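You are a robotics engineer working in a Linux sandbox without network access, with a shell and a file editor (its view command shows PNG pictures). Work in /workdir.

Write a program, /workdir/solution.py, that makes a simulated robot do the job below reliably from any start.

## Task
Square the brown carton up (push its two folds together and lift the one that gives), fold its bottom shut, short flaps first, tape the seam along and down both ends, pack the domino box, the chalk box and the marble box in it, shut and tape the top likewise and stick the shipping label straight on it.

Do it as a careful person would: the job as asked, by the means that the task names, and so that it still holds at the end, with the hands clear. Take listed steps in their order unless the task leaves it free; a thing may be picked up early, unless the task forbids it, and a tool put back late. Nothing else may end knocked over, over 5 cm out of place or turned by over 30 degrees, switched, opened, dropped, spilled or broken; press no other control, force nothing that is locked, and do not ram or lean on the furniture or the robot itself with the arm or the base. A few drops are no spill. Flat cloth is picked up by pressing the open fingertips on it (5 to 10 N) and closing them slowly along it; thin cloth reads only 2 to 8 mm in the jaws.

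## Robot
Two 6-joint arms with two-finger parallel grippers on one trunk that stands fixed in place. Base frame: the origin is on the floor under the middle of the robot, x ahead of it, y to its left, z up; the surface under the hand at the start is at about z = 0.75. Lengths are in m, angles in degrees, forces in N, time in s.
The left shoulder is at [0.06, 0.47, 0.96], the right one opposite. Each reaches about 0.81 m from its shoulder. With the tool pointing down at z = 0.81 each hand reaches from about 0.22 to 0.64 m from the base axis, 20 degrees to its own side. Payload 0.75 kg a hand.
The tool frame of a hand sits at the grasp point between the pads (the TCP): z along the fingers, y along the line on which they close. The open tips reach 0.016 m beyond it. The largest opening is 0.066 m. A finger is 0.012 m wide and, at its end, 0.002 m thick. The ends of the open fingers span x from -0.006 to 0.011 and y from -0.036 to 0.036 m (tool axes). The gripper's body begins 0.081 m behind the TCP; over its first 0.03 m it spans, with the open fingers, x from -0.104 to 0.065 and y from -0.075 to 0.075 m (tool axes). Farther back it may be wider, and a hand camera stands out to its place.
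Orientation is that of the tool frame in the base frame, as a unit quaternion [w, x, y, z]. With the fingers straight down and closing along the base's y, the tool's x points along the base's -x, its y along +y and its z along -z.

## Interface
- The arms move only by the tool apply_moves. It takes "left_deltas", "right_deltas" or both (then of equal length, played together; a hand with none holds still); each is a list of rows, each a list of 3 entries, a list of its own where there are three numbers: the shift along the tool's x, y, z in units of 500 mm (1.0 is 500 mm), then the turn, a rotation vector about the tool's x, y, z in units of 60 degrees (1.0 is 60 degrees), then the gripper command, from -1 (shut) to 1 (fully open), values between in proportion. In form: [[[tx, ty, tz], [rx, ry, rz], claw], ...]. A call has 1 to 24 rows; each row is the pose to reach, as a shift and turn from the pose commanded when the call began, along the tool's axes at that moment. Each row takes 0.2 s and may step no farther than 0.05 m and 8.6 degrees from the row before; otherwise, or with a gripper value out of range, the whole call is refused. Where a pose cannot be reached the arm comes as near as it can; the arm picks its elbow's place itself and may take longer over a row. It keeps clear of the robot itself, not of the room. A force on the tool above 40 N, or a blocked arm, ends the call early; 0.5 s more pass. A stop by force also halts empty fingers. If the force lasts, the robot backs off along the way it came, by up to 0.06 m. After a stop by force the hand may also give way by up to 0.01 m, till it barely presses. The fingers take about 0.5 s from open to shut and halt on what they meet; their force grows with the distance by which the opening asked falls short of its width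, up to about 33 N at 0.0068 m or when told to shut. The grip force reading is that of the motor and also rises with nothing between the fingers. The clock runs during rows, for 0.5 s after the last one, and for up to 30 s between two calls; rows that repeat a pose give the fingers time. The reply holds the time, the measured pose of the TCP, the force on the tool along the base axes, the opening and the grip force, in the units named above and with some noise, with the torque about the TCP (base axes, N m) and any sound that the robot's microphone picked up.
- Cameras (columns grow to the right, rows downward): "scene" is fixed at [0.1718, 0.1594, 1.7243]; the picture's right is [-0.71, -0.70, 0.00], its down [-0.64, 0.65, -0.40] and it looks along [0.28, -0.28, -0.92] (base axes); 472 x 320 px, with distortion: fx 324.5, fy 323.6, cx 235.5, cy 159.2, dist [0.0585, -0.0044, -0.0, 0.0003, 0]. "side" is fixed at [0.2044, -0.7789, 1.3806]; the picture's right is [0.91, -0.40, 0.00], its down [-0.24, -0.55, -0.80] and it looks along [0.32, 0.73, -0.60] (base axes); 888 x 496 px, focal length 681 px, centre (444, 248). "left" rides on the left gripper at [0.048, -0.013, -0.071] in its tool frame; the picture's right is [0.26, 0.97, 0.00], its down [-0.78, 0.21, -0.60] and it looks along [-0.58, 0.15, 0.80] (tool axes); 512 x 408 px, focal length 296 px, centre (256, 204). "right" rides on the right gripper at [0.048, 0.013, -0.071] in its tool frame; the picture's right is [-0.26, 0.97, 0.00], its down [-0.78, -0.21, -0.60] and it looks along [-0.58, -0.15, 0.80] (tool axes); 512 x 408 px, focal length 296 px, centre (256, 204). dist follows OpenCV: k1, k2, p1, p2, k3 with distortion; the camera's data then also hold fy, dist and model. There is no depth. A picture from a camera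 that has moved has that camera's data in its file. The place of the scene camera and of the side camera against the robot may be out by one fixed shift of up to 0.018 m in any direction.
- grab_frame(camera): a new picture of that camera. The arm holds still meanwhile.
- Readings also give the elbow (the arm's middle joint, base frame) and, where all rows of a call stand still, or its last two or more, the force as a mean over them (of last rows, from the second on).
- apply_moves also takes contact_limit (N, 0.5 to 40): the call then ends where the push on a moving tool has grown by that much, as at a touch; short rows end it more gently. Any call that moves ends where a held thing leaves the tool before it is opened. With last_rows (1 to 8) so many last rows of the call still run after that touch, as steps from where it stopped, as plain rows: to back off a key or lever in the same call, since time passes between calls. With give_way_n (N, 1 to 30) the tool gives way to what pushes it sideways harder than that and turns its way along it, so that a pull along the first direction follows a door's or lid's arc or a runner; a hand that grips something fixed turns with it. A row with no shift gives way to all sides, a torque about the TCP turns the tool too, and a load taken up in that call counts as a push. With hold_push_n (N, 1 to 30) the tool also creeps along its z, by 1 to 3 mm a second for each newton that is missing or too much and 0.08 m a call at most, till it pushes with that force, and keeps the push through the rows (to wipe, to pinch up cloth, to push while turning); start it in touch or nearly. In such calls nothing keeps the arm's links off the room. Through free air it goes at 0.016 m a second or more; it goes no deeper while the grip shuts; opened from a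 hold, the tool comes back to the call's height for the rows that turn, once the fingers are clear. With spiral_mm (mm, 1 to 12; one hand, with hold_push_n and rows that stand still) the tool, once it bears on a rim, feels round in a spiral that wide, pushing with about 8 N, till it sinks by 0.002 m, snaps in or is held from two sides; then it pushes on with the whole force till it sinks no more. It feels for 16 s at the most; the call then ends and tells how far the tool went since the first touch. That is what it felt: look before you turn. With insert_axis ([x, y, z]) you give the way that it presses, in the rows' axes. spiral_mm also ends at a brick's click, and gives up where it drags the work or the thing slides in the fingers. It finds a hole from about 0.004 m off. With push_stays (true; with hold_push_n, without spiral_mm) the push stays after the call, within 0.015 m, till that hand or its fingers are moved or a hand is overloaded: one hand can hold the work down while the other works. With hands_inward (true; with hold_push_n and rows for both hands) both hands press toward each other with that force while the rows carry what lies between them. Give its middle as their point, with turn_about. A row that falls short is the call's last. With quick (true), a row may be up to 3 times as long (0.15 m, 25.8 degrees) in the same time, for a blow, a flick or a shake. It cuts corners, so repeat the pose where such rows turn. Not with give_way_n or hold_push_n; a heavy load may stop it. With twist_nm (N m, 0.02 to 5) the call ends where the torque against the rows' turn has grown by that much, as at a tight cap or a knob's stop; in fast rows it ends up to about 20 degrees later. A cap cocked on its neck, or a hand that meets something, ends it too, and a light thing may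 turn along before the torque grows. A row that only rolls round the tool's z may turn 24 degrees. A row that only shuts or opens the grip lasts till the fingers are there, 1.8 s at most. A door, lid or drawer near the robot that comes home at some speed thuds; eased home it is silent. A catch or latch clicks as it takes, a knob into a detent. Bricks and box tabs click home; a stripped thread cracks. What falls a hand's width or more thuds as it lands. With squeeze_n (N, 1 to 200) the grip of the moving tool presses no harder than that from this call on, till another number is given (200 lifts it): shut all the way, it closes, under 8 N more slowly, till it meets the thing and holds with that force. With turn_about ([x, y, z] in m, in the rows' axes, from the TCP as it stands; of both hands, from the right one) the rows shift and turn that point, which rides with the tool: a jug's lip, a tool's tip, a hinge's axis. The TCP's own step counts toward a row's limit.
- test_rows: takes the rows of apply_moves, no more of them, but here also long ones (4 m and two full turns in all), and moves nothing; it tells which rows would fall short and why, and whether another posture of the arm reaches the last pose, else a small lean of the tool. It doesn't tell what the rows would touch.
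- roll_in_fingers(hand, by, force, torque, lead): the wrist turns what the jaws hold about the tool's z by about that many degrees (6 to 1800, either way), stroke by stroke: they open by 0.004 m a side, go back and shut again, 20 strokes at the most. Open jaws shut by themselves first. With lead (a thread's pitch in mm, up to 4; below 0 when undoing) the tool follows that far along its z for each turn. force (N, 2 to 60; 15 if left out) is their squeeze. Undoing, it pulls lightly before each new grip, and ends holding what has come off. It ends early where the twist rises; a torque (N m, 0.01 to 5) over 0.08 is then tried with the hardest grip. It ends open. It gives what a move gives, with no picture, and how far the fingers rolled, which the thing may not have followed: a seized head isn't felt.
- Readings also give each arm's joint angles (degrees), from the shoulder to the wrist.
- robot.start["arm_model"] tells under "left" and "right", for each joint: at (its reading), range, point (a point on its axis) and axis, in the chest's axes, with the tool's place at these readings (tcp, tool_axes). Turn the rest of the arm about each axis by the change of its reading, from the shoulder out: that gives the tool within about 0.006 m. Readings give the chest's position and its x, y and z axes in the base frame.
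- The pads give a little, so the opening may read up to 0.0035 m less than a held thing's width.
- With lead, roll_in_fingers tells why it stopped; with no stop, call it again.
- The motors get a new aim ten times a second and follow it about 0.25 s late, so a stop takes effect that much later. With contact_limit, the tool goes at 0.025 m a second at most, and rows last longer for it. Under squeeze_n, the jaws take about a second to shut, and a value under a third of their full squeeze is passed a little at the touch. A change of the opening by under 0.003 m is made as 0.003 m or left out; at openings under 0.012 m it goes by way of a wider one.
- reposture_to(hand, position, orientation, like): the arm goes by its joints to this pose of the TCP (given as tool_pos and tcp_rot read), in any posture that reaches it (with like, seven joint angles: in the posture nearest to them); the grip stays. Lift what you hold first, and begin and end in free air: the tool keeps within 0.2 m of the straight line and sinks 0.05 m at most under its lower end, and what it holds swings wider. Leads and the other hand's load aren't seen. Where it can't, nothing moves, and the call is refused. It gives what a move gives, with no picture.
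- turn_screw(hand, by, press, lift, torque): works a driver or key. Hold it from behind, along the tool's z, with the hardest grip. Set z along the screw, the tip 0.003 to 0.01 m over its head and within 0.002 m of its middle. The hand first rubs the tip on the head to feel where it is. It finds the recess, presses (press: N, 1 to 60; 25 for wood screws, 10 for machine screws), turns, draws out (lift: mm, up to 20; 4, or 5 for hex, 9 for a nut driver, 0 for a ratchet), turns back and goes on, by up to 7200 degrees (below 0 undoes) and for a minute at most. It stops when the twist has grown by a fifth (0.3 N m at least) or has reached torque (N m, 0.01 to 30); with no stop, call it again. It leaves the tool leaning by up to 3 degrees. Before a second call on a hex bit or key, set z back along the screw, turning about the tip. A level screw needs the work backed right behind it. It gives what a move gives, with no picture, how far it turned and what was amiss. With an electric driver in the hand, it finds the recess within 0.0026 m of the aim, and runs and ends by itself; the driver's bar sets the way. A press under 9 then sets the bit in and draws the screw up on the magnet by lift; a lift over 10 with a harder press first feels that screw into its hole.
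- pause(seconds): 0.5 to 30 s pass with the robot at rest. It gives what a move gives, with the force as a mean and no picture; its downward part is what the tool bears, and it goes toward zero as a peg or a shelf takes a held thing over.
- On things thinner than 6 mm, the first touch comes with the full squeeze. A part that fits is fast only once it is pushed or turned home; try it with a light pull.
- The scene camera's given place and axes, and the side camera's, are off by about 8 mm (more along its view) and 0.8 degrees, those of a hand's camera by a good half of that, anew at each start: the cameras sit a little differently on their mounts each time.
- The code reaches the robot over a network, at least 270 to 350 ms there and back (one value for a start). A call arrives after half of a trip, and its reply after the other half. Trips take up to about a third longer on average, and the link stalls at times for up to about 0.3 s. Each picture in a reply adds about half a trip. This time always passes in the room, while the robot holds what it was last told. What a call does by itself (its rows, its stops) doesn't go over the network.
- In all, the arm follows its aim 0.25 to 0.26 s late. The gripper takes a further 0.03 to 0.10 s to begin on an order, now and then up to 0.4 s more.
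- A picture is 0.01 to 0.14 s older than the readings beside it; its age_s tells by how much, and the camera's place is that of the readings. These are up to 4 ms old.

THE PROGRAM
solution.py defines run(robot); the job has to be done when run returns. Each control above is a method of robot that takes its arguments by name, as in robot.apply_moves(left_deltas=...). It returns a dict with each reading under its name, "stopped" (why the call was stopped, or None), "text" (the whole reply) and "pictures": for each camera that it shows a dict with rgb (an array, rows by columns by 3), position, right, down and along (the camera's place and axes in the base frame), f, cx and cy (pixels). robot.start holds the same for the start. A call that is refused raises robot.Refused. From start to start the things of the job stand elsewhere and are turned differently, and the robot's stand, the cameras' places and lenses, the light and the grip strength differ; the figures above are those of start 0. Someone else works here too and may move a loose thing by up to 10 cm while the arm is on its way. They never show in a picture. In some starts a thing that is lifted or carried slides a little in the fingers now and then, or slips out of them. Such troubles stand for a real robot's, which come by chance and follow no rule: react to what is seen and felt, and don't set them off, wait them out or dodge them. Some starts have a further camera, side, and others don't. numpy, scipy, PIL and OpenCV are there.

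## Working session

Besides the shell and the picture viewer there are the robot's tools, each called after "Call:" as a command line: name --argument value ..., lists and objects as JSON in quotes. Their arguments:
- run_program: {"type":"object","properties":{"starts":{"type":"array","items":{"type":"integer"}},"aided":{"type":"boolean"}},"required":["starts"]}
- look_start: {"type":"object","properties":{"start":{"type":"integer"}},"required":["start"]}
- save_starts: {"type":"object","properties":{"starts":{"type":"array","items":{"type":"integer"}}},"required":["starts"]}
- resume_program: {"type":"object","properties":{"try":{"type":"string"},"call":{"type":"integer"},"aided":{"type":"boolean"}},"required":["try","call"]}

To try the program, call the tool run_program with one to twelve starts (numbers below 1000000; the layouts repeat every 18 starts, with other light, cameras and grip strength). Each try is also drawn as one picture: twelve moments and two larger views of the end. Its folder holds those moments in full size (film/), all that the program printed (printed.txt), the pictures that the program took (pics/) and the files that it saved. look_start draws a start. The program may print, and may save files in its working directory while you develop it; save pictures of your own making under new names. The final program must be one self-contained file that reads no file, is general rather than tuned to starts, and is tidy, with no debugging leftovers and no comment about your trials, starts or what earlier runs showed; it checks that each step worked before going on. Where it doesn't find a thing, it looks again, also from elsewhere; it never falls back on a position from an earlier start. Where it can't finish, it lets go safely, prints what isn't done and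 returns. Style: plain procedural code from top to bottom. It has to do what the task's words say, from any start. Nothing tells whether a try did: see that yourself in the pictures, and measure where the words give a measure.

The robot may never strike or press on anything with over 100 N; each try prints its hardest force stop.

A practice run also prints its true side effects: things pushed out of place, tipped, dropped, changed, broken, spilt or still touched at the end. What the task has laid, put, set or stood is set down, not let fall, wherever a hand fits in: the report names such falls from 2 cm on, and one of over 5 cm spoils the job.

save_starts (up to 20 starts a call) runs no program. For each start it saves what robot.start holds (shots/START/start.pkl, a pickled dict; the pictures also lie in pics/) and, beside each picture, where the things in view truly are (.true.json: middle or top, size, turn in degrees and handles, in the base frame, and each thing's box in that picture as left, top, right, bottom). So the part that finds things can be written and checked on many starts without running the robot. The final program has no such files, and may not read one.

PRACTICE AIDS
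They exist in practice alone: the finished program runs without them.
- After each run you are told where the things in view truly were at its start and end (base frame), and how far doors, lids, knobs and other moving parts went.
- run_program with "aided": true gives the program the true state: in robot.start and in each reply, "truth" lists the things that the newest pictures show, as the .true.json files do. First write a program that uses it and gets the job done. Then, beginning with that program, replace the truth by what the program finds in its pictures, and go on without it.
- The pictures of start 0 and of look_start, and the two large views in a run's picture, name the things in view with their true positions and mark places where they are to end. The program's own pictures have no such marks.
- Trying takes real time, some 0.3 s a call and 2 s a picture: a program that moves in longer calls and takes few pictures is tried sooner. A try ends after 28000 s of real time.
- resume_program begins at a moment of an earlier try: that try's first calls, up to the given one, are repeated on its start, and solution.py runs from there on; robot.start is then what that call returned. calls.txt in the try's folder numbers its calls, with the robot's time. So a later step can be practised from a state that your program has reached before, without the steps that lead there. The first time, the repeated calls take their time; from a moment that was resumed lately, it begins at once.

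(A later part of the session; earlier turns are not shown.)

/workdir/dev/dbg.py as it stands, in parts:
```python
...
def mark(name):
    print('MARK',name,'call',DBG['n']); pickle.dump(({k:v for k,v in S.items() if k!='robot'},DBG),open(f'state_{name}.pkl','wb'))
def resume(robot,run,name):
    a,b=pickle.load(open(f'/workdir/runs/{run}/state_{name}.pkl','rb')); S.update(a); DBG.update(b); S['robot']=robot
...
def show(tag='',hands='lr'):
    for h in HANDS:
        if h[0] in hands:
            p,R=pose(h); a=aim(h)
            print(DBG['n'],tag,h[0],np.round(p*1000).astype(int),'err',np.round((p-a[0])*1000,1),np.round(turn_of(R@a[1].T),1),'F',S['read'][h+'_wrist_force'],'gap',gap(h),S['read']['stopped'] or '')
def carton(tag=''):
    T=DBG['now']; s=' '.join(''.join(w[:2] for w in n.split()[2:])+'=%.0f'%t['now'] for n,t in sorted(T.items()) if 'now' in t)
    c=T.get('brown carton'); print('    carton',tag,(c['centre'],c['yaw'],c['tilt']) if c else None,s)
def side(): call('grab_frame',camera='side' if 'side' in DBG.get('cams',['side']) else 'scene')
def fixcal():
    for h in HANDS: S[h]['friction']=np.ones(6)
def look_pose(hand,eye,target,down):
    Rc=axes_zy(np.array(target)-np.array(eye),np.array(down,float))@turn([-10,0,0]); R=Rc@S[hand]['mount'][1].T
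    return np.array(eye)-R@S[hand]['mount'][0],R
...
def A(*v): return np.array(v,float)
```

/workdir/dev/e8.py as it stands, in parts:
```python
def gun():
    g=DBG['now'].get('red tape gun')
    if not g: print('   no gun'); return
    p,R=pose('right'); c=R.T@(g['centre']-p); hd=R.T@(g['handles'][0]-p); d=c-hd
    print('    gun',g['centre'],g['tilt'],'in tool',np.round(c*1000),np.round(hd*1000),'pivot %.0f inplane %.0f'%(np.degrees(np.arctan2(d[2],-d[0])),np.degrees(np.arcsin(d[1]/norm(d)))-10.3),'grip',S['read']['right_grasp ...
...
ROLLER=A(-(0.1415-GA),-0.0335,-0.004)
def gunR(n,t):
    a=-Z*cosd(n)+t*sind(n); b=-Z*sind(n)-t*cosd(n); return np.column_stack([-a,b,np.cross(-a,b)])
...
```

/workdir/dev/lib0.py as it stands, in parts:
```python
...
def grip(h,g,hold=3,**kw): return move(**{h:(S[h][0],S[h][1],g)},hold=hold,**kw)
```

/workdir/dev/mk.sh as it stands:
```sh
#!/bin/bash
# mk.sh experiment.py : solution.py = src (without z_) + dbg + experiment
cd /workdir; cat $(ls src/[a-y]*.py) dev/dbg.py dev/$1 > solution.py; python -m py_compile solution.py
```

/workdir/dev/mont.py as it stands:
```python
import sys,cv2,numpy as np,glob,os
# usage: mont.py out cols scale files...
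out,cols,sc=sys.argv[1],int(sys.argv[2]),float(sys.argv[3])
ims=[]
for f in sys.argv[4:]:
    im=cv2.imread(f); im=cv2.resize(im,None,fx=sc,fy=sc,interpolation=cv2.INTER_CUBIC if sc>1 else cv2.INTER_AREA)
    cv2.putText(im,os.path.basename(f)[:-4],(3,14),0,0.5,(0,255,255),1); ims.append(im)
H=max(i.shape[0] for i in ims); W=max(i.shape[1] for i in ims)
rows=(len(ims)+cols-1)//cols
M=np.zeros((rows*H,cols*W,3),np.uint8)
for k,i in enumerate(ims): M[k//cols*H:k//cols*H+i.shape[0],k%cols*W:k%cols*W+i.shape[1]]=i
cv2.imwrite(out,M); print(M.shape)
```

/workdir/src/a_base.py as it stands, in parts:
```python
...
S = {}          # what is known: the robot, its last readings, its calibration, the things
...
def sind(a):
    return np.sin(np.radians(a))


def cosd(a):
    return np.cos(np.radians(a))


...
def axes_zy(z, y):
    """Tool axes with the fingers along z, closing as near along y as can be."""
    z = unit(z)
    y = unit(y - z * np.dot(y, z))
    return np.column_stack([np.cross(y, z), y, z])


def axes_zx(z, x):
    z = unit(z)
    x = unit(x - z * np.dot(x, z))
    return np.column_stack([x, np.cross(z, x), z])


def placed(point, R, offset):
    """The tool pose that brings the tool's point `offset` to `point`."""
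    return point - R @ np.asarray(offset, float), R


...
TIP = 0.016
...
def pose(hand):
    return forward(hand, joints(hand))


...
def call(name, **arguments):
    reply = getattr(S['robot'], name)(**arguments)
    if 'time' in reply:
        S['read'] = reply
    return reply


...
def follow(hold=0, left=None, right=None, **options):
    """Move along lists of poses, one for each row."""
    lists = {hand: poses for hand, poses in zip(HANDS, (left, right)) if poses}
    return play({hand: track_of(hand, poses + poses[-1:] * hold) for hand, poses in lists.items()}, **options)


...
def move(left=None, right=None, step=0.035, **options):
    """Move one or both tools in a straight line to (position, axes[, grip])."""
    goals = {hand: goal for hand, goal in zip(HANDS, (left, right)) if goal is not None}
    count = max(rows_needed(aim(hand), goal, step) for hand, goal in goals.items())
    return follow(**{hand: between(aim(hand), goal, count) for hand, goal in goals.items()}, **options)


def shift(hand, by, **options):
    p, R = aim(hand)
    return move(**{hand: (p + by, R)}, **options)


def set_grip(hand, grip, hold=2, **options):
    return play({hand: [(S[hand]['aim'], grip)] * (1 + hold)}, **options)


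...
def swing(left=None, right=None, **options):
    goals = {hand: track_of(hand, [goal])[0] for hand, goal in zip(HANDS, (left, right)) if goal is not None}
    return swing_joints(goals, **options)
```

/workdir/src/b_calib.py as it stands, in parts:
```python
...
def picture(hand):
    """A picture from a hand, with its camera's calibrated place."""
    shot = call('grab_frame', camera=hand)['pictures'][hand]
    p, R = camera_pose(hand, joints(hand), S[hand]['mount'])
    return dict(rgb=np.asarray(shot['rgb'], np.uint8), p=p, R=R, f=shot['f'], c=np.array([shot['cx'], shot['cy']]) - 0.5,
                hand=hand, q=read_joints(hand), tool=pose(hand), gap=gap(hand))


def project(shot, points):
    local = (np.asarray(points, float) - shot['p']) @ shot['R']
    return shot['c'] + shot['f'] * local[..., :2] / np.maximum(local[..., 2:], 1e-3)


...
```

Call:
resume_program --try "010_start7" --call 47 --aided true

```text
start 7: the program ran to its end; ended at 90 s after 12 calls; force stops 0; side effects: parcel left is still touched; parcel left bottom is still touched; parcel gun is still touched; picture: runs/011_start7/film.png
truly, at the start (base frame, m): brown carton middle [0.47, -0.075, 0.752], turned -90.0 degrees; domino box middle [0.349, 0.155, 0.773], turned -93.0 degrees; brown carton inside top [0.425, -0.075, 0.828], turned -90.0 degrees; chalk box middle [0.439, 0.13, 0.77], turned -86.0 degrees; marble box middle [0.444, 0.24, 0.778], turned -82.0 degrees; shipping label middle [0.564, 0.155, 0.831], turned -90.0 degrees; brown carton left bottom flap middle [0.385, -0.04, 0.758], turned to 0.0 degrees (shut 90.0, open 0.0); brown carton front bottom flap middle [0.381, -0.075, 0.752], turned to 0.0 degrees (shut 90.0, open 0.0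); black packing board middle [0.464, 0.19, 0.753], turned -90.0 degrees; brown carton left wall middle [0.47, -0.04, 0.758], turned to 2.0 degrees (shut 90.0, open 0.0); brown carton back bottom flap middle [0.381, -0.225, 0.761], turned to 0.0 degrees (shut 90.0, open 0.0); label feeder middle [0.59, 0.155, 0.793], turned -90.0 degrees; brown carton back wall middle [0.47, -0.225, 0.761], turned to 178.0 degrees (shut 90.0, open 0.0); brown carton left top flap middle [0.555, -0.04, 0.758], turned to 0.0 degrees (shut 90.0, open 0.0); brown carton front top flap middle [0.559, -0.075, 0.752], turned to 0.0 degrees (shut 90.0, open 0.0); brown carton back top flap middle [0.559, -0.225, 0.761], turned to 0.0 degrees (shut 90.0, open 0.0)
truly, at the end (base frame, m): brown carton middle [0.473, -0.08, 0.752], turned -90.0 degrees; domino box middle [0.349, 0.155, 0.773], turned -93.0 degrees; brown carton inside top [0.429, -0.08, 0.828], turned -90.0 degrees; chalk box middle [0.439, 0.13, 0.77], turned -86.0 degrees; marble box middle [0.444, 0.24, 0.778], turned -82.0 degrees; shipping label middle [0.564, 0.155, 0.831], turned -90.0 degrees; brown carton left wall middle [0.473, -0.045, 0.758], turned to 2.0 degrees (shut 90.0, open 0.0); brown carton left bottom flap middle [0.388, -0.045, 0.758], turned to 0.3 degrees (shut 90.0, open 0.0); brown carton front bottom flap middle [0.384, -0.08, 0.752], turned to 0.0 degrees (shut 90.0, open 0.0); red tape gun middle [0.384, -0.22, 0.917], turned 0.0 degrees; brown carton left top flap middle [0.558, -0.044, 0.758], turned to 0.0 degrees (shut 90.0, open 0.0); brown carton front top flap middle [0.562, -0.08, 0.752], turned to 0.0 degrees (shut 90.0, open 0.0); brown carton back wall middle [0.473, -0.23, 0.761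], turned to 178.0 degrees (shut 90.0, open 0.0); brown carton back bottom flap middle [0.385, -0.23, 0.761], turned to 0.0 degrees (shut 90.0, open 0.0); brown carton back top flap middle [0.562, -0.23, 0.761], turned to 0.5 degrees (shut 90.0, open 0.0); black packing board middle [0.464, 0.19, 0.753], turned -90.0 degrees
truly, parts that move: brown carton left bottom flap turns from 90 (shut) to 0 (open) degrees: 0 at the start, 0 to 0.3 on the way, 0.3 at the end; brown carton front bottom flap turns from 90 (shut) to 0 (open) degrees: 0 at the start, 0 to 0 on the way, 0 at the end; brown carton left wall turns from 90 (shut) to 0 (open) degrees: 2 at the start, 2 to 2 on the way, 2 at the end; brown carton back bottom flap turns from 90 (shut) to 0 (open) degrees: 0 at the start, 0 to 0 on the way, 0 at the end; brown carton back wall turns from 90 (shut) to 0 (open) degrees: 178 at the start, 178 to 178 on the way, 178 at the end; brown carton left top flap turns from 90 (shut) to 0 (open) degrees: 0 at the start, 0 to 0 on the way, 0 at the end; brown carton front top flap turns from 90 (shut) to 0 (open) degrees: 0 at the start, 0 to 0 on the way, 0 at the end; brown carton back top flap turns from 90 (shut) to 0 (open) degrees: 0 at the start, 0 to 0.5 on the way, 0.5 at the end
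50 over l [452 -63 781] err [ 1.9 -3.5  9.9] [-0.8 -0.2  0. ] F [-8.0, 8.0, 10.5] gap 0.066 
50 over r [ 466 -217  970] err [-2.6 -1.3 -7.4] [-0.8  1.3  0.4] F [-2.5, -0.4, -7.0] gap 0.0218 
    gun [0.506, -0.222, 0.936] 89 in tool [-50.  14.  -4.] [43. -3. -5.] pivot 0 inplane 0 grip 22.8 []
MARK over call 51
52 press l [452 -63 781] err [ 2.2 -3.8  9.8] [-0.8 -0.2  0. ] F [-5.2, 6.3, 9.9] gap 0.066 
52 press r [ 469 -215  948] err [0.2 0.8 4.7] [ 0.2 -1.8  0.1] F [-6.9, -0.7, 6.2] gap 0.0218 
    gun [0.511, -0.22, 0.917] 90 in tool [-50.  15.  -5.] [44. -3. -5.] pivot -0 inplane 1 grip 23.4 []
MARK press call 53
54 pull l [452 -63 781] err [ 2.3 -4.1  9.8] [-0.9 -0.3  0.1] F [-6.1, 7.2, 10.4] gap 0.066 
54 pull r [ 422 -216  948] err [3.2 0.2 4.1] [ 0.2 -1.9  0.2] F [5.4, 0.7, -4.3] gap 0.0218 
    gun [0.464, -0.22, 0.917] 90 in tool [-50.  15.  -5.] [43. -4. -4.] pivot -0 inplane 1 grip 23.3 []
56 pull l [453 -64 781] err [ 2.5 -4.4 10.1] [-0.8 -0.3  0.1] F [-6.6, 6.3, 10.3] gap 0.066 
56 pull r [ 343 -216  947] err [ 3.8 -0.   4. ] [ 0.3 -2.1  0.1] F [6.5, -0.3, -3.4] gap 0.0218 
    gun [0.385, -0.219, 0.917] 90 in tool [-50.  16.  -3.] [43. -3. -4.] pivot 0 inplane 1 grip 22.9 []
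MARK pulled call 59
    carton  ([0.473, -0.08, 0.752], -90.0, 0) babofl=0 batofl=0 bawa=178 frbofl=0 frtofl=0 lebofl=0 letofl=0 lewa=2
```

```bash
cd /workdir; ls runs/011_start7/pics/*.png; python dev/mont.py v/a.png 3 1 $(ls runs/011_start7/pics/*.png | tail -6 | head -5)
```

```text
runs/011_start7/pics/062_right.png
runs/011_start7/pics/067_left.png
runs/011_start7/pics/069_left.png
runs/011_start7/pics/071_left.png
runs/011_start7/pics/074_left.png
runs/011_start7/pics/075_right.png
runs/011_start7/pics/076_side.png
(816, 1536, 3)
```

View /workdir/v/a.png

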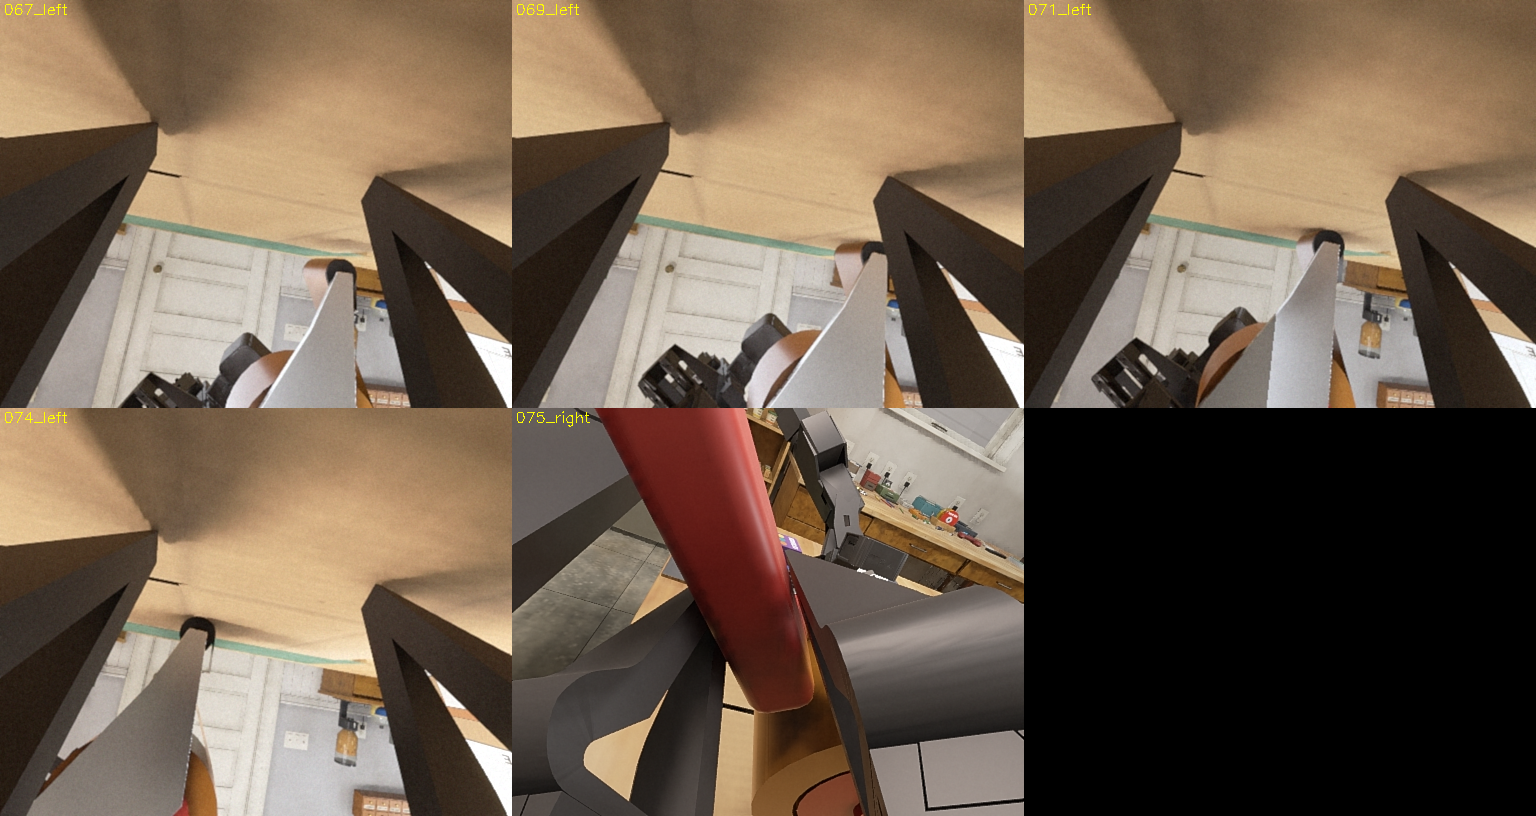

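```bash
cd /workdir; python - <<'E'
import cv2,numpy as np
out=[]
for f,(x,y) in (('067_left',(335,280)),('069_left',(355,265)),('071_left',(300,255)),('074_left',(195,235))):
    im=cv2.imread(f'runs/011_start7/pics/{f}.png')[y-45:y+105,x-55:x+55][::-1,::-1]; out.append(cv2.resize(im,None,fx=3.5,fy=3.5,interpolation=cv2.INTER_CUBIC))
a=np.hstack(out); s=cv2.imread('runs/011_start7/pics/076_side.png'); b=np.zeros((s.shape[0],a.shape[1],3),np.uint8); b[:,:s.shape[1]]=s
cv2.imwrite('v/a.png',np.vstack([a,b]))
E
```

```text
(no output)
```

View /workdir/v/a.png

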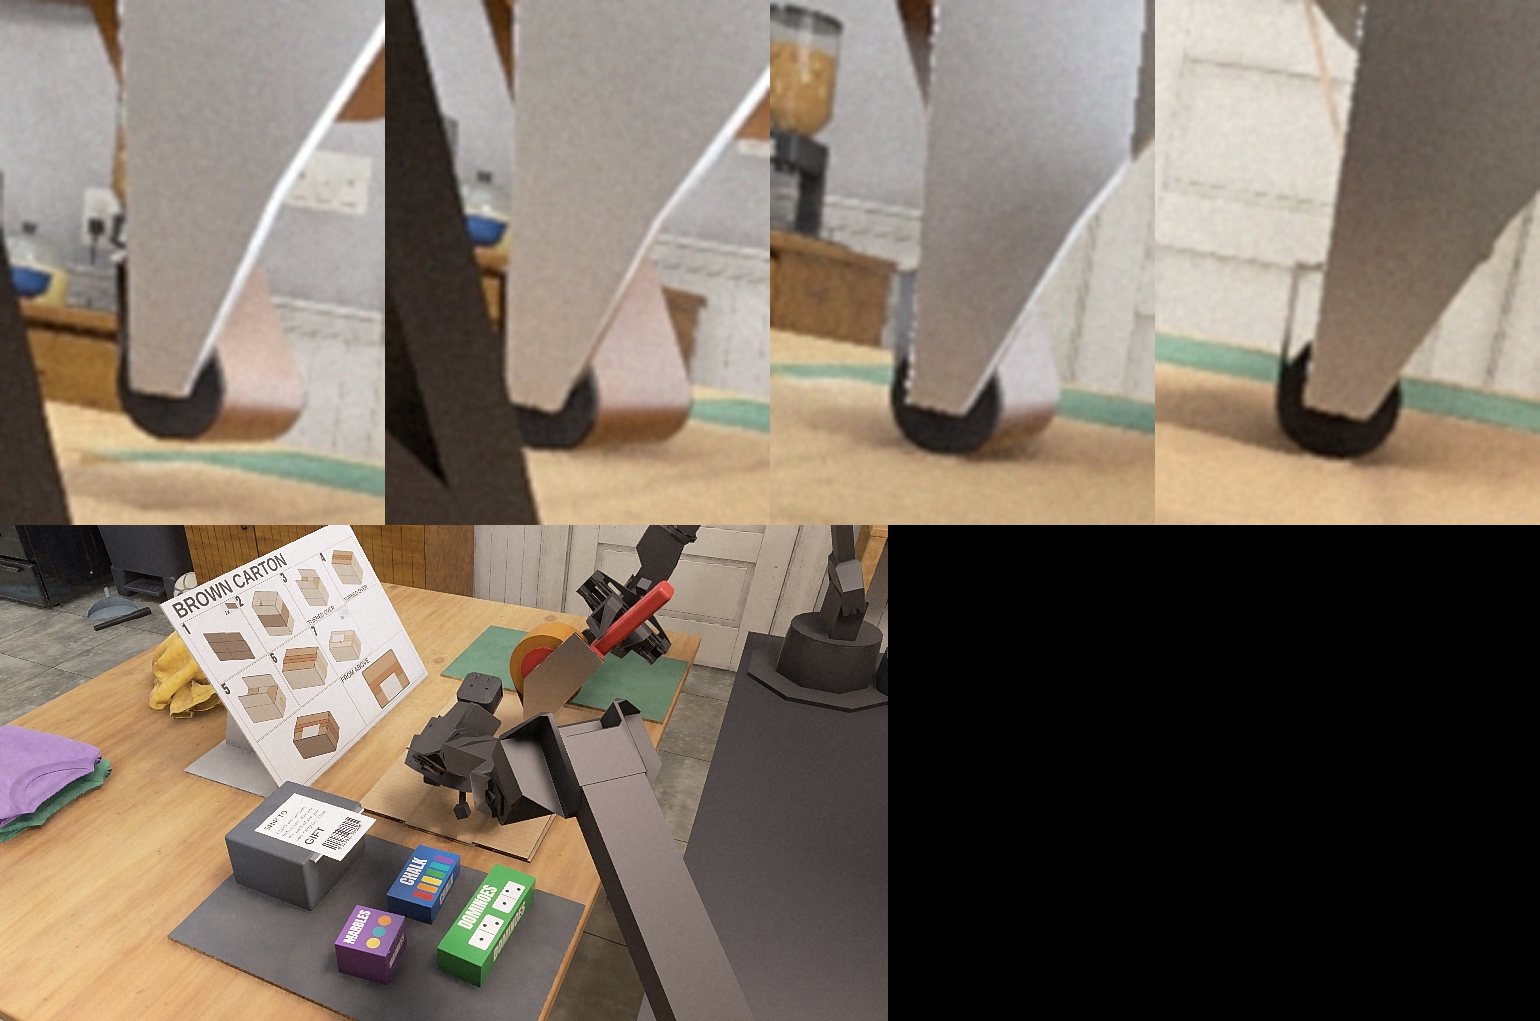

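```bash
cd /workdir; ls runs/011_start7 runs/011_start7/film; python - <<'E'
import cv2
im=cv2.imread('/workdir/runs/011_start7/film.png'); print(im.shape); cv2.imwrite('/workdir/v/a.png',im[im.shape[0]*55//100:])
E
```

```text
runs/011_start7:
calls.txt
film
film.png
pics
printed.txt
shot_051.pkl
shot_053.pkl
shot_055.pkl
shot_057.pkl
shot_058.pkl
solution.py
state_over.pkl
state_press.pkl
state_pulled.pkl

runs/011_start7/film:
00_55s.png
01_61s.png
02_61s.png
03_67s.png
04_67s.png
05_73s.png
06_73s.png
07_79s.png
08_79s.png
09_85s.png
10_85s.png
11_90s.png
(1000, 1280, 3)
```

View /workdir/v/a.png

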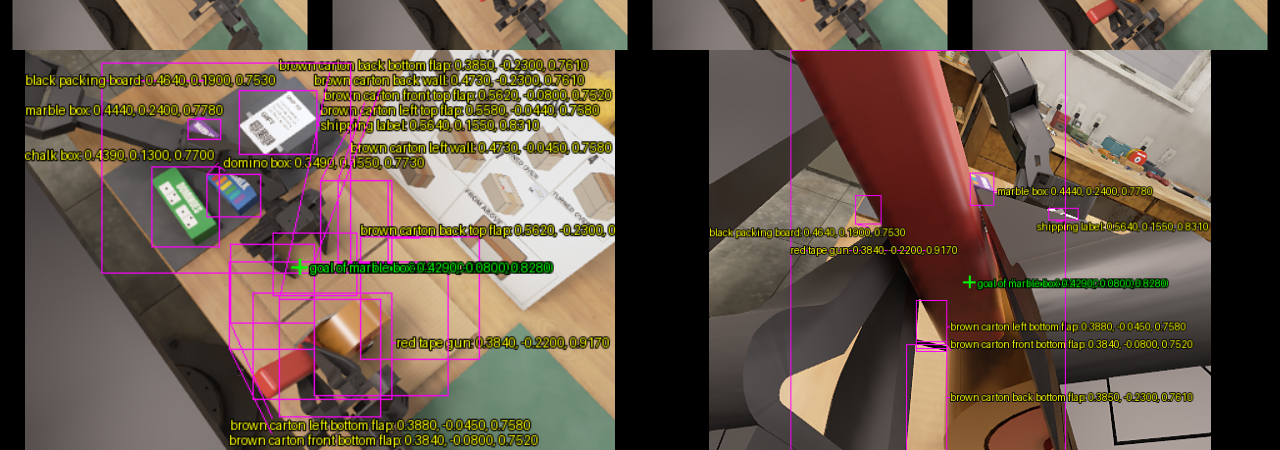

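```bash
cd /workdir; python - <<'E'
s=open('dev/e8.py').read()
s=s[:s.index('def run')]+'''def tq(): print('    torque',S['read']['right_torque'])
def run(robot):
    resume(robot,'011_start7','over')
    R=gunR(-35,-X); Q=A(0.55,-0.22,0.761+0.012); tq()
    move(right=placed(Q-Z*0.018,R,ROLLER),step=0.01,hold=5); show('press','r'); gun(); tq()
    shift('right',-X*0.04,step=0.005); show('pull','r'); gun(); tq()
    shift('right',-X*0.05,step=0.01); show('pull','r'); gun(); tq()
    shift('right',Z*0.05,step=0.01); show('lift','r'); gun(); tq(); picture('left'); call('grab_frame',camera='scene'); carton()
    R=gunR(-5,-X); Q=A(0.52,-0.17,0.761+0.012)
    move(right=placed(Q+Z*0.03,R,ROLLER)); show('over','r'); tq()
    move(right=placed(Q-Z*0.008,R,ROLLER),step=0.01,hold=5); show('press','r'); gun(); tq()
    shift('right',-X*0.09,step=0.01); show('pull','r'); gun(); tq()
    shift('right',Z*0.04,step=0.01); show('lift','r'); gun(); tq(); picture('left'); call('grab_frame',camera='scene'); carton()
'''
open('dev/e8.py','w').write(s)
E
dev/mk.sh e8.py
```

```text
(no output)
```

Call:
resume_program --try "011_start7" --call 51 --aided true

```text
start 7: the program ran to its end; ended at 102 s after 12 calls; force stops 0; side effects: parcel left is still touched; parcel left bottom is still touched; parcel gun is still touched; picture: runs/012_start7/film.png
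truly, at the start (base frame, m): brown carton middle [0.47, -0.075, 0.752], turned -90.0 degrees; domino box middle [0.349, 0.155, 0.773], turned -93.0 degrees; brown carton inside top [0.425, -0.075, 0.828], turned -90.0 degrees; chalk box middle [0.439, 0.13, 0.77], turned -86.0 degrees; marble box middle [0.444, 0.24, 0.778], turned -82.0 degrees; shipping label middle [0.564, 0.155, 0.831], turned -90.0 degrees; brown carton left bottom flap middle [0.385, -0.04, 0.758], turned to 0.0 degrees (shut 90.0, open 0.0); brown carton front bottom flap middle [0.381, -0.075, 0.752], turned to 0.0 degrees (shut 90.0, open 0.0); black packing board middle [0.464, 0.19, 0.753], turned -90.0 degrees; brown carton left wall middle [0.47, -0.04, 0.758], turned to 2.0 degrees (shut 90.0, open 0.0); brown carton back bottom flap middle [0.381, -0.225, 0.761], turned to 0.0 degrees (shut 90.0, open 0.0); label feeder middle [0.59, 0.155, 0.793], turned -90.0 degrees; brown carton back wall middle [0.47, -0.225, 0.761], turned to 178.0 degrees (shut 90.0, open 0.0); brown carton left top flap middle [0.555, -0.04, 0.758], turned to 0.0 degrees (shut 90.0, open 0.0); brown carton front top flap middle [0.559, -0.075, 0.752], turned to 0.0 degrees (shut 90.0, open 0.0); brown carton back top flap middle [0.559, -0.225, 0.761], turned to 0.0 degrees (shut 90.0, open 0.0)
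truly, at the end (base frame, m): brown carton middle [0.473, -0.08, 0.752], turned -90.0 degrees; domino box middle [0.349, 0.155, 0.773], turned -93.0 degrees; brown carton inside top [0.429, -0.08, 0.828], turned -90.0 degrees; chalk box middle [0.439, 0.13, 0.77], turned -86.0 degrees; marble box middle [0.444, 0.24, 0.778], turned -82.0 degrees; shipping label middle [0.564, 0.155, 0.831], turned -90.0 degrees; brown carton left wall middle [0.473, -0.045, 0.758], turned to 2.0 degrees (shut 90.0, open 0.0); brown carton left bottom flap middle [0.388, -0.045, 0.758], turned to 0.3 degrees (shut 90.0, open 0.0); brown carton front bottom flap middle [0.385, -0.081, 0.752], turned to -0.0 degrees (shut 90.0, open 0.0); red tape gun middle [0.464, -0.173, 0.938], turned -32.0 degrees; brown carton left top flap middle [0.558, -0.045, 0.758], turned to 0.0 degrees (shut 90.0, open 0.0); brown carton front top flap middle [0.562, -0.08, 0.752], turned to 0.0 degrees (shut 90.0, open 0.0); brown carton back wall middle [0.474, -0.23, 0.761], turned to 178.0 degrees (shut 90.0, open 0.0); brown carton back bottom flap middle [0.385, -0.23, 0.761], turned to 0.0 degrees (shut 90.0, open 0.0); brown carton back top flap middle [0.563, -0.23, 0.761], turned to 0.5 degrees (shut 90.0, open 0.0); black packing board middle [0.464, 0.19, 0.753], turned -90.0 degrees
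truly, parts that move: brown carton left bottom flap turns from 90 (shut) to 0 (open) degrees: 0 at the start, 0 to 0.3 on the way, 0.3 at the end; brown carton front bottom flap turns from 90 (shut) to 0 (open) degrees: 0 at the start, 0 to 0 on the way, -0 at the end; brown carton left wall turns from 90 (shut) to 0 (open) degrees: 2 at the start, 2 to 2 on the way, 2 at the end; brown carton back bottom flap turns from 90 (shut) to 0 (open) degrees: 0 at the start, 0 to 0 on the way, 0 at the end; brown carton back wall turns from 90 (shut) to 0 (open) degrees: 178 at the start, 178 to 178 on the way, 178 at the end; brown carton left top flap turns from 90 (shut) to 0 (open) degrees: 0 at the start, 0 to 0 on the way, 0 at the end; brown carton front top flap turns from 90 (shut) to 0 (open) degrees: 0 at the start, 0 to 0 on the way, 0 at the end; brown carton back top flap turns from 90 (shut) to 0 (open) degrees: 0 at the start, 0 to 0.6 on the way, 0.5 at the end
    torque [0.07, 0.22, 0.21]
52 press r [ 469 -215  936] err [0.1 1.  6.5] [ 0.5 -2.5  0.3] F [-5.7, -1.1, 7.0] gap 0.0229 
    gun [0.513, -0.22, 0.911] 90 in tool [-47.  20.  -6.] [45. -7. -5.] pivot -1 inplane 6 grip 23.1 []
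    torque [-0.18, -0.53, -0.09]
53 pull r [ 432 -216  936] err [ 3.2 -0.3  6.5] [ 0.5 -2.6 -0.1] F [7.8, 0.4, -3.0] gap 0.0229 
    gun [0.477, -0.221, 0.911] 90 in tool [-47.  21.  -5.] [44. -6. -4.] pivot -0 inplane 6 grip 22.4 []
    torque [-0.06, -0.43, 0.02]
54 pull r [ 383 -216  936] err [ 4.3 -0.   6.1] [ 0.4 -2.9 -0.1] F [6.5, -0.4, -2.0] gap 0.0229 
    gun [0.428, -0.221, 0.911] 90 in tool [-47.  20.  -5.] [44. -7. -4.] pivot -1 inplane 7 grip 23.0 []
    torque [-0.17, -0.48, -0.03]
55 lift r [ 378 -216  974] err [-0.6 -0.  -5.2] [-0.8  1.4  0.2] F [3.3, 0.0, -8.7] gap 0.0218 
    gun [0.418, -0.221, 0.94] 89 in tool [-51.  14.  -5.] [43. -3. -3.] pivot -1 inplane 0 grip 23.1 []
    torque [0.12, 0.23, -0.04]
    carton  ([0.473, -0.08, 0.752], -90.0, 0) babofl=0 batofl=0 bawa=178 frbofl=0 frtofl=0 lebofl=0 letofl=0 lewa=2 riwa=2
58 over r [ 535 -166  986] err [-1.7 -0.2 -8.9] [-1.   0.9  0.2] F [-10.7, -2.0, -3.2] gap 0.0218 
    torque [0.22, 0.1, 0.16]
59 press r [ 538 -165  970] err [ 1.5  0.5 13.5] [ 1.1  0.1 -0.3] F [-1.5, -0.8, 9.8] gap 0.0218 
    gun [0.557, -0.172, 0.92] 90 in tool [-51.  14.  -7.] [41. -2. -5.] pivot -2 inplane -0 grip 22.9 []
    torque [-0.19, 0.29, -0.07]
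60 pull r [ 450 -166  970] err [ 3.3 -0.1 13.7] [ 1.3 -1.4 -0.3] F [7.4, 2.5, 0.8] gap 0.0218 
    gun [0.47, -0.172, 0.921] 90 in tool [-51.  14.  -7.] [42. -2. -4.] pivot -2 inplane -0 grip 22.8 []
    torque [-0.01, 0.07, -0.11]
61 lift r [ 446 -166  989] err [-1.2  0.1 -8.2] [-0.7  1.1  0.2] F [1.4, -0.4, -9.8] gap 0.0218 
    gun [0.464, -0.173, 0.938] 88 in tool [-52.  15.  -7.] [42. -2. -4.] pivot -2 inplane -0 grip 23.2 []
    torque [0.2, 0.06, 0.1]
    carton  ([0.473, -0.08, 0.752], -90.0, 0) babofl=0 batofl=0 bawa=178 frbofl=-0 frtofl=0 lebofl=0 letofl=0 lewa=2 riwa=2
```

```bash
cd /workdir; python dev/mont.py v/a.png 2 1.3 $(ls runs/012_start7/pics/*.png | tail -4)
```

```text
(1060, 1332, 3)
```

View /workdir/v/a.png

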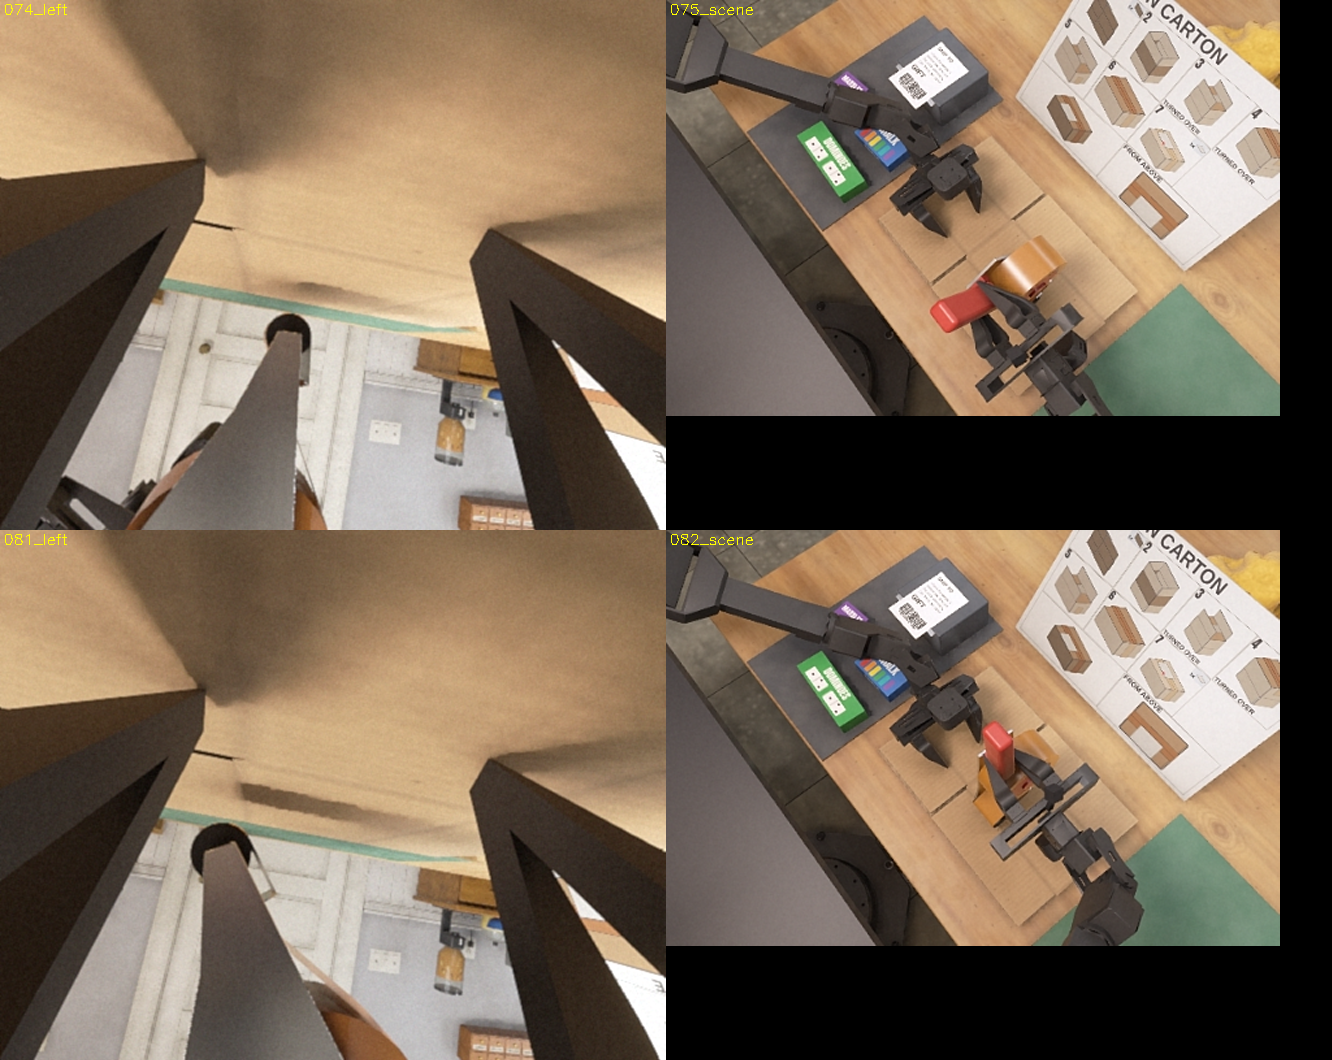

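```bash
cd /workdir; python - <<'E'
import cv2,numpy as np
a=cv2.imread('runs/012_start7/pics/082_scene.png')[120:260,210:370]; b=cv2.imread('runs/012_start7/pics/081_left.png')[170:310,130:350][::-1,::-1]
cv2.imwrite('v/a.png',np.hstack([cv2.resize(x,None,fx=4,fy=4,interpolation=cv2.INTER_CUBIC) for x in(a,b)]))
E
```

```text
(no output)
```

View /workdir/v/a.png

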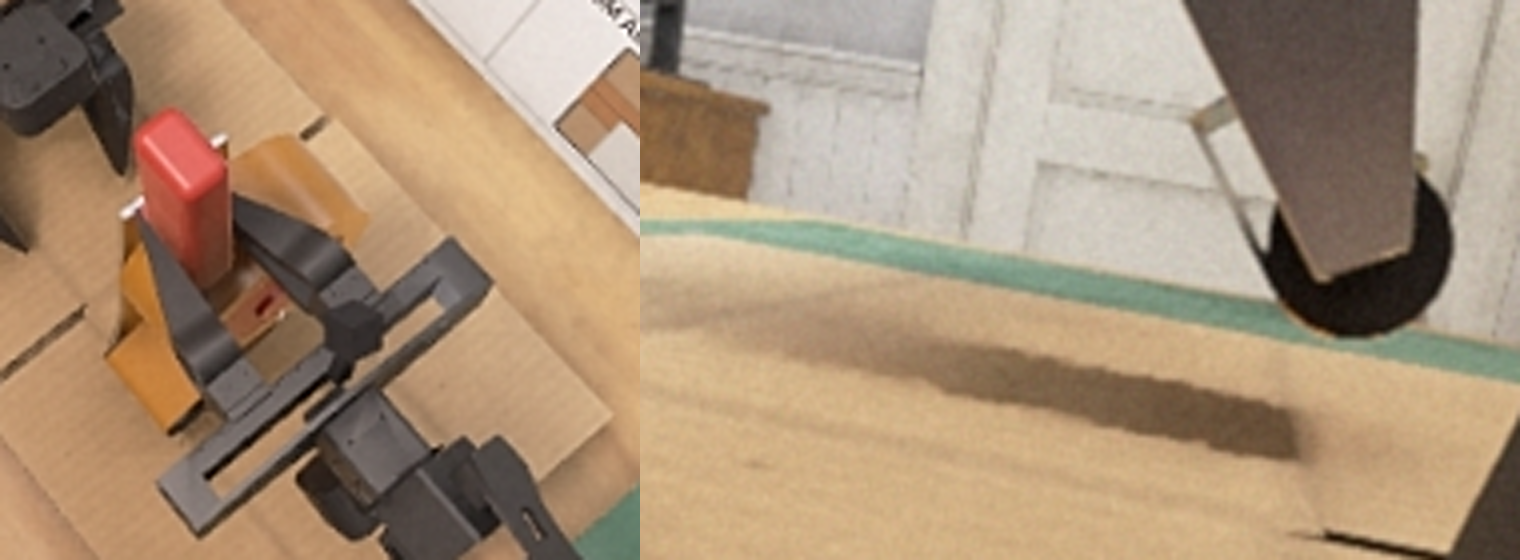

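```bash
cd /workdir
cat > dev/e9.py <<'E'
def run(robot):
    resume(robot,'009_start1','cal'); fixcal()
    P=A(0.40,-0.14,0.93)
    swing(left=look_pose('left',(0.40,0.12,1.03),(0.40,-0.14,1.0),Z),right=(P,axes_zx(-Z,-X),-1)); picture('left'); pickle.dump(pose('right'),open('g0.pkl','wb'))
    swing(right=(P,axes_zx(-Z,-Y),-1)); picture('left'); pickle.dump(pose('right'),open('g1.pkl','wb'))
    set_grip('right',1); picture('left'); pickle.dump(pose('right'),open('g2.pkl','wb'))
    O=A(0.362,-0.008,0.75); u=Y; v=X
    RL=axes_zy(-Z*cosd(15)-u*sind(15),u); RR=axes_zx(-Z,u)
    tipL=lambda du,z,R=RL: (*placed(O+u*du+Z*z,R,(0,0,TIP+0.002)),-1)
    tipR=lambda du,z,R=RR: (*placed(O+u*du+Z*z,R,(0.006,0,TIP)),1)
    swing(left=tipL(0.125,0.1),right=tipR(-0.275,0.1)); move(left=tipL(0.123,0.02),right=tipR(-0.275,0.02)); show('over')
    move(left=tipL(0.120,-0.002),right=tipR(-0.272,0.004),step=0.008); show('down'); mark('down')
    move(left=tipL(0.112,-0.002),right=tipR(-0.252,0.004),step=0.005); show('in'); carton(); mark('in')
    def arc(t): return tipR(-0.11-0.15*cosd(t)+0.010,0.15*sind(t)-0.001)
    for a0,a1,d in((4,10,2),(15,30,5),(35,60,5),(65,95,5)):
        follow(right=[arc(t) for t in range(a0,a1+1,d)]); show(a1); carton()
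    mark('a95'); side()
    follow(right=[tipR(-0.11-0.15*cosd(t)-0.002,0.15*sind(t)-0.005) for t in range(90,20,-5)]); show('back','r'); carton(); mark('back')
E
dev/mk.sh e9.py
```

```text
(no output)
```

Call:
resume_program --try "009_start1" --call 38 --aided true

```text
start 1: the program ran to its end; ended at 86 s after 17 calls; force stops 1, the hardest at 40 N; side effects: parcel left is still touched; picture: runs/013_start1/film.png
truly, at the start (base frame, m): domino box middle [0.273, 0.247, 0.773], turned -98.0 degrees; brown carton inside top [0.317, -0.008, 0.828], turned -90.0 degrees; chalk box middle [0.361, 0.214, 0.77], turned -91.0 degrees; marble box middle [0.375, 0.323, 0.778], turned -87.0 degrees; shipping label middle [0.487, 0.228, 0.831], turned -95.0 degrees; brown carton left wall middle [0.362, 0.027, 0.758], turned to 2.0 degrees (shut 90.0, open 0.0); brown carton front bottom flap middle [0.273, -0.009, 0.752], turned to 0.0 degrees (shut 90.0, open 0.0); brown carton left bottom flap middle [0.277, 0.027, 0.758], turned to 0.0 degrees (shut 90.0, open 0.0); brown carton back wall middle [0.363, -0.158, 0.761], turned to 178.0 degrees (shut 90.0, open 0.0); brown carton front top flap middle [0.451, -0.008, 0.752], turned to 0.0 degrees (shut 90.0, open 0.0); brown carton left top flap middle [0.447, 0.028, 0.758], turned to 0.0 degrees (shut 90.0, open 0.0); brown carton back bottom flap middle [0.274, -0.158, 0.761], turned to 0.0 degrees (shut 90.0, open 0.0); brown carton back top flap middle [0.452, -0.157, 0.761], turned to 0.0 degrees (shut 90.0, open 0.0); black packing board middle [0.391, 0.272, 0.753], turned -95.0 degrees; brown carton right wall middle [0.363, -0.193, 0.754], turned to 2.0 degrees (shut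 90.0, open 0.0); brown carton right bottom flap middle [0.278, -0.194, 0.754], turned to -0.0 degrees (shut 90.0, open 0.0)
truly, at the end (base frame, m): brown carton middle [0.383, 0.011, 0.752], turned -89.0 degrees; domino box middle [0.273, 0.247, 0.773], turned -98.0 degrees; brown carton inside top [0.338, 0.01, 0.828], turned -89.0 degrees; chalk box middle [0.361, 0.214, 0.77], turned -91.0 degrees; marble box middle [0.375, 0.323, 0.778], turned -87.0 degrees; shipping label middle [0.487, 0.228, 0.831], turned -95.0 degrees; brown carton left wall middle [0.382, 0.051, 0.782], turned to 20.5 degrees (shut 90.0, open 0.0); brown carton right wall middle [0.387, -0.17, 0.778], turned to 20.5 degrees (shut 90.0, open 0.0); brown carton left bottom flap middle [0.297, 0.049, 0.782], turned to -0.0 degrees (shut 90.0, open 0.0); brown carton left top flap middle [0.467, 0.053, 0.782], turned to -0.0 degrees (shut 90.0, open 0.0); brown carton right bottom flap middle [0.302, -0.172, 0.778], turned to -0.0 degrees (shut 90.0, open 0.0); brown carton back wall middle [0.386, -0.13, 0.808], turned to 159.5 degrees (shut 90.0, open 0.0); red tape gun middle [0.358, -0.389, 0.785], turned 10.0 degrees; brown carton back bottom flap middle [0.297, -0.132, 0.808], turned to 0.0 degrees (shut 90.0, open 0.0); brown carton front bottom flap middle [0.294, 0.009, 0.752], turned to 0.4 degrees (shut 90.0, open 0.0); black packing board middle [0.391, 0.272, 0.753], turned -95.0 degrees
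truly, parts that move: brown carton left wall turns from 90 (shut) to 0 (open) degrees: 2 at the start, 2 to 63.9 on the way, 20.5 at the end; brown carton front bottom flap turns from 90 (shut) to 0 (open) degrees: 0 at the start, 0 to 0.4 on the way, 0.4 at the end; brown carton left bottom flap turns from 90 (shut) to 0 (open) degrees: 0 at the start, 0 to 0 on the way, -0 at the end; brown carton back wall turns from 90 (shut) to 0 (open) degrees: 178 at the start, 116.1 to 178 on the way, 159.5 at the end; brown carton front top flap turns from 90 (shut) to 0 (open) degrees: 0 at the start, 0 to 0 on the way, 0 at the end; brown carton left top flap turns from 90 (shut) to 0 (open) degrees: 0 at the start, 0 to 0 on the way, -0 at the end; brown carton back bottom flap turns from 90 (shut) to 0 (open) degrees: 0 at the start, 0 to 0 on the way, 0 at the end; brown carton back top flap turns from 90 (shut) to 0 (open) degrees: 0 at the start, 0 to 0 on the way, 0 at the end
 F [1.7, 1.3, 2.4] gap 0.0659 
48 down l [361 117 764] err [-1.2  0.2 -1.4] [0.2 0.6 0. ] F [-4.2, 4.9, 3.5] gap 0.0 
48 down r [ 363 -286  771] err [ 0.6 -0.2  1.2] [0.  0.  0.2] F [-2.5, -1.2, 2.8] gap 0.0659 
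MARK down call 48
49 in l [362 112 764] err [ 0.3  3.6 -1.2] [0.2 0.2 0.1] F [-6.4, 10.0, 4.0] gap 0.0 
49 in r [ 363 -273  770] err [ 0.7 -6.7 -0.1] [-0.3  0.  -0.1] F [-6.2, -11.1, 7.1] gap 0.0659 
    carton  None bawa=178 frbofl=0 frtofl=0 lebofl=0 letofl=0 lewa=2 ribofl=-0 ritofl=-0 riwa=2
MARK in call 49
50 10 l [362 113 764] err [ 0.3  3.9 -1.6] [ 0.5  0.3 -0.1] F [-6.7, 10.0, 4.8] gap 0.0 
50 10 r [ 363 -272  788] err [  0.9 -10.   -2.6] [-1.1  0.6 -0.2] F [0.4, -9.4, -4.6] gap 0.0659 
    carton  None bawa=178 frbofl=0 frtofl=0 lebofl=0 letofl=0 lewa=2 ribofl=-0 ritofl=-0 riwa=2
51 30 l [363 113 764] err [ 0.5  4.2 -1.6] [ 0.6  0.3 -0.3] F [-4.1, 8.0, 7.1] gap 0.0 
51 30 r [ 364 -255  839] err [  2.4 -11.5  -0.6] [-1.5  0.2 -0.3] F [0.5, -7.1, -4.0] gap 0.0659 
    carton  None batofl=0 bawa=152 frbofl=0 frtofl=0 lebofl=0 letofl=0 lewa=28 ribofl=-0 ritofl=-0 riwa=28
52 60 l [363 113 764] err [ 0.6  4.1 -1.6] [ 0.6  0.3 -0.3] F [-6.0, 10.2, 6.9] gap 0.0 
52 60 r [ 366 -197  898] err [ 3.9 -8.2  3.4] [-0.5 -0.6 -0. ] F [-3.9, -11.2, 7.1] gap 0.0658 
    carton  None babofl=0 batofl=0 bawa=118 frbofl=0 frtofl=0 lebofl=0 letofl=0 lewa=62 ribofl=-0 ritofl=-0 riwa=62
   >> 53 ['stops so far: 1, the hardest at 40 N', 'stopped in row 6 (right hand): the force on the tool passed its limit at 40 N (the readings are from after the stop); the commanded pose is now the me']
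53 95 l [378 125 768] err [16.5 16.1  2.2] [ 0.4 -0.   2.1] F [-0.5, 4.3, 0.4] gap 0.0 stopped in row 6 (right hand): the force on the tool passed its limit at 40 N (the readings are from after the stop); the commanded pose is now the measured one
53 95 r [ 382 -178  902] err [0. 0. 0.] [0. 0. 0.] F [5.8, 2.8, 3.4] gap 0.0658 stopped in row 6 (right hand): the force on the tool passed its limit at 40 N (the readings are from after the stop); the commanded pose is now the measured one
    carton  None babofl=0 batofl=0 bawa=116 frbofl=0 lebofl=0 letofl=0 lewa=64 ribofl=-0 ritofl=-0 riwa=64
MARK a95 call 53
   >> 55 ['stops so far: 1, the hardest at 40 N']
55 back r [ 365 -257  836] err [ 3.1  4.5 12. ] [ 2.  -1.1  0.2] F [0.4, 1.4, 2.6] gap 0.0659 
    carton  ([0.383, 0.011, 0.752], -89.0, 0) babofl=0 bawa=160 frbofl=0 lebofl=-0 letofl=-0 lewa=20 ribofl=-0 riwa=20
MARK back call 55
```

```bash
cd /workdir; cat > dev/u.py <<'E'
import os,sys
for f in sorted(os.listdir('/workdir/src')):
    if f.endswith('.py') and f[0]!='z': exec(open('/workdir/src/'+f).read())
import pickle,glob
np.set_printoptions(precision=4, suppress=True, linewidth=170)
def A(*v): return np.array(v,float)
def shots_of(run): return [pickle.load(open(f,'rb')) for f in sorted(glob.glob(f'/workdir/runs/{run}/shot_*.pkl'))]
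def state(run,name):
    a,b=pickle.load(open(f'/workdir/runs/{run}/state_{name}.pkl','rb')); S.update(a); return b
def rect(s,O,a,b,na,nb,res):
    i,j=np.meshgrid(np.arange(na),np.arange(nb)); m=project(s,O+i[...,None]*res*a+j[...,None]*res*b).astype(np.float32)
    return cv2.remap(s['rgb'],m[...,0],m[...,1],cv2.INTER_CUBIC)
def save(ims,cols=None,name='a'):
    cols=cols or len(ims); H=max(i.shape[0] for i in ims); W=max(i.shape[1] for i in ims); M=np.zeros(((len(ims)+cols-1)//cols*H,cols*W,3),np.uint8)
    for k,i in enumerate(ims):
        if i.ndim==2: i=np.dstack([i]*3)
        M[k//cols*H:k//cols*H+i.shape[0],k%cols*W:k%cols*W+i.shape[1]]=i
    cv2.imwrite(f'/workdir/v/{name}.png',M[:,:,::-1])
E
cat > /tmp/a.py <<'E'
exec(open('/workdir/dev/u.py').read())
sh=[s for s in shots_of('013_start1')]; ims=[]
for k,s in enumerate(sh[:3]):
    p,R=pickle.load(open(f'runs/013_start1/g{k}.pkl','rb')); a=R[:,1] if k==0 and 0 else (R[:,0] if k==0 else R[:,1])
    im=rect(s,p-a*0.125-R[:,2]*0.2,a,R[:,2],500,480,0.0005); im=(255*(im/255.)**0.6).astype(np.uint8)
    for t in range(-120,121,20): cv2.line(im,(250+2*t,0),(250+2*t,480),(0,255,0) if t else (255,0,0),1); cv2.putText(im,str(t),(240+2*t,10),0,0.3,(255,255,0))
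    for t in range(-200,40,20): cv2.line(im,(0,400+2*t),(500,400+2*t),(0,255,0) if t else (255,0,0),1); cv2.putText(im,str(t),(0,398+2*t),0,0.3,(255,255,0))
    ims.append(im); print(R.T@(s['p']-p))
save(ims)
E
python /tmp/a.py
```

```text
[ 0.      0.2621 -0.1001]
[-0.2596 -0.0022 -0.1023]
[-0.2594 -0.0033 -0.1028]
```

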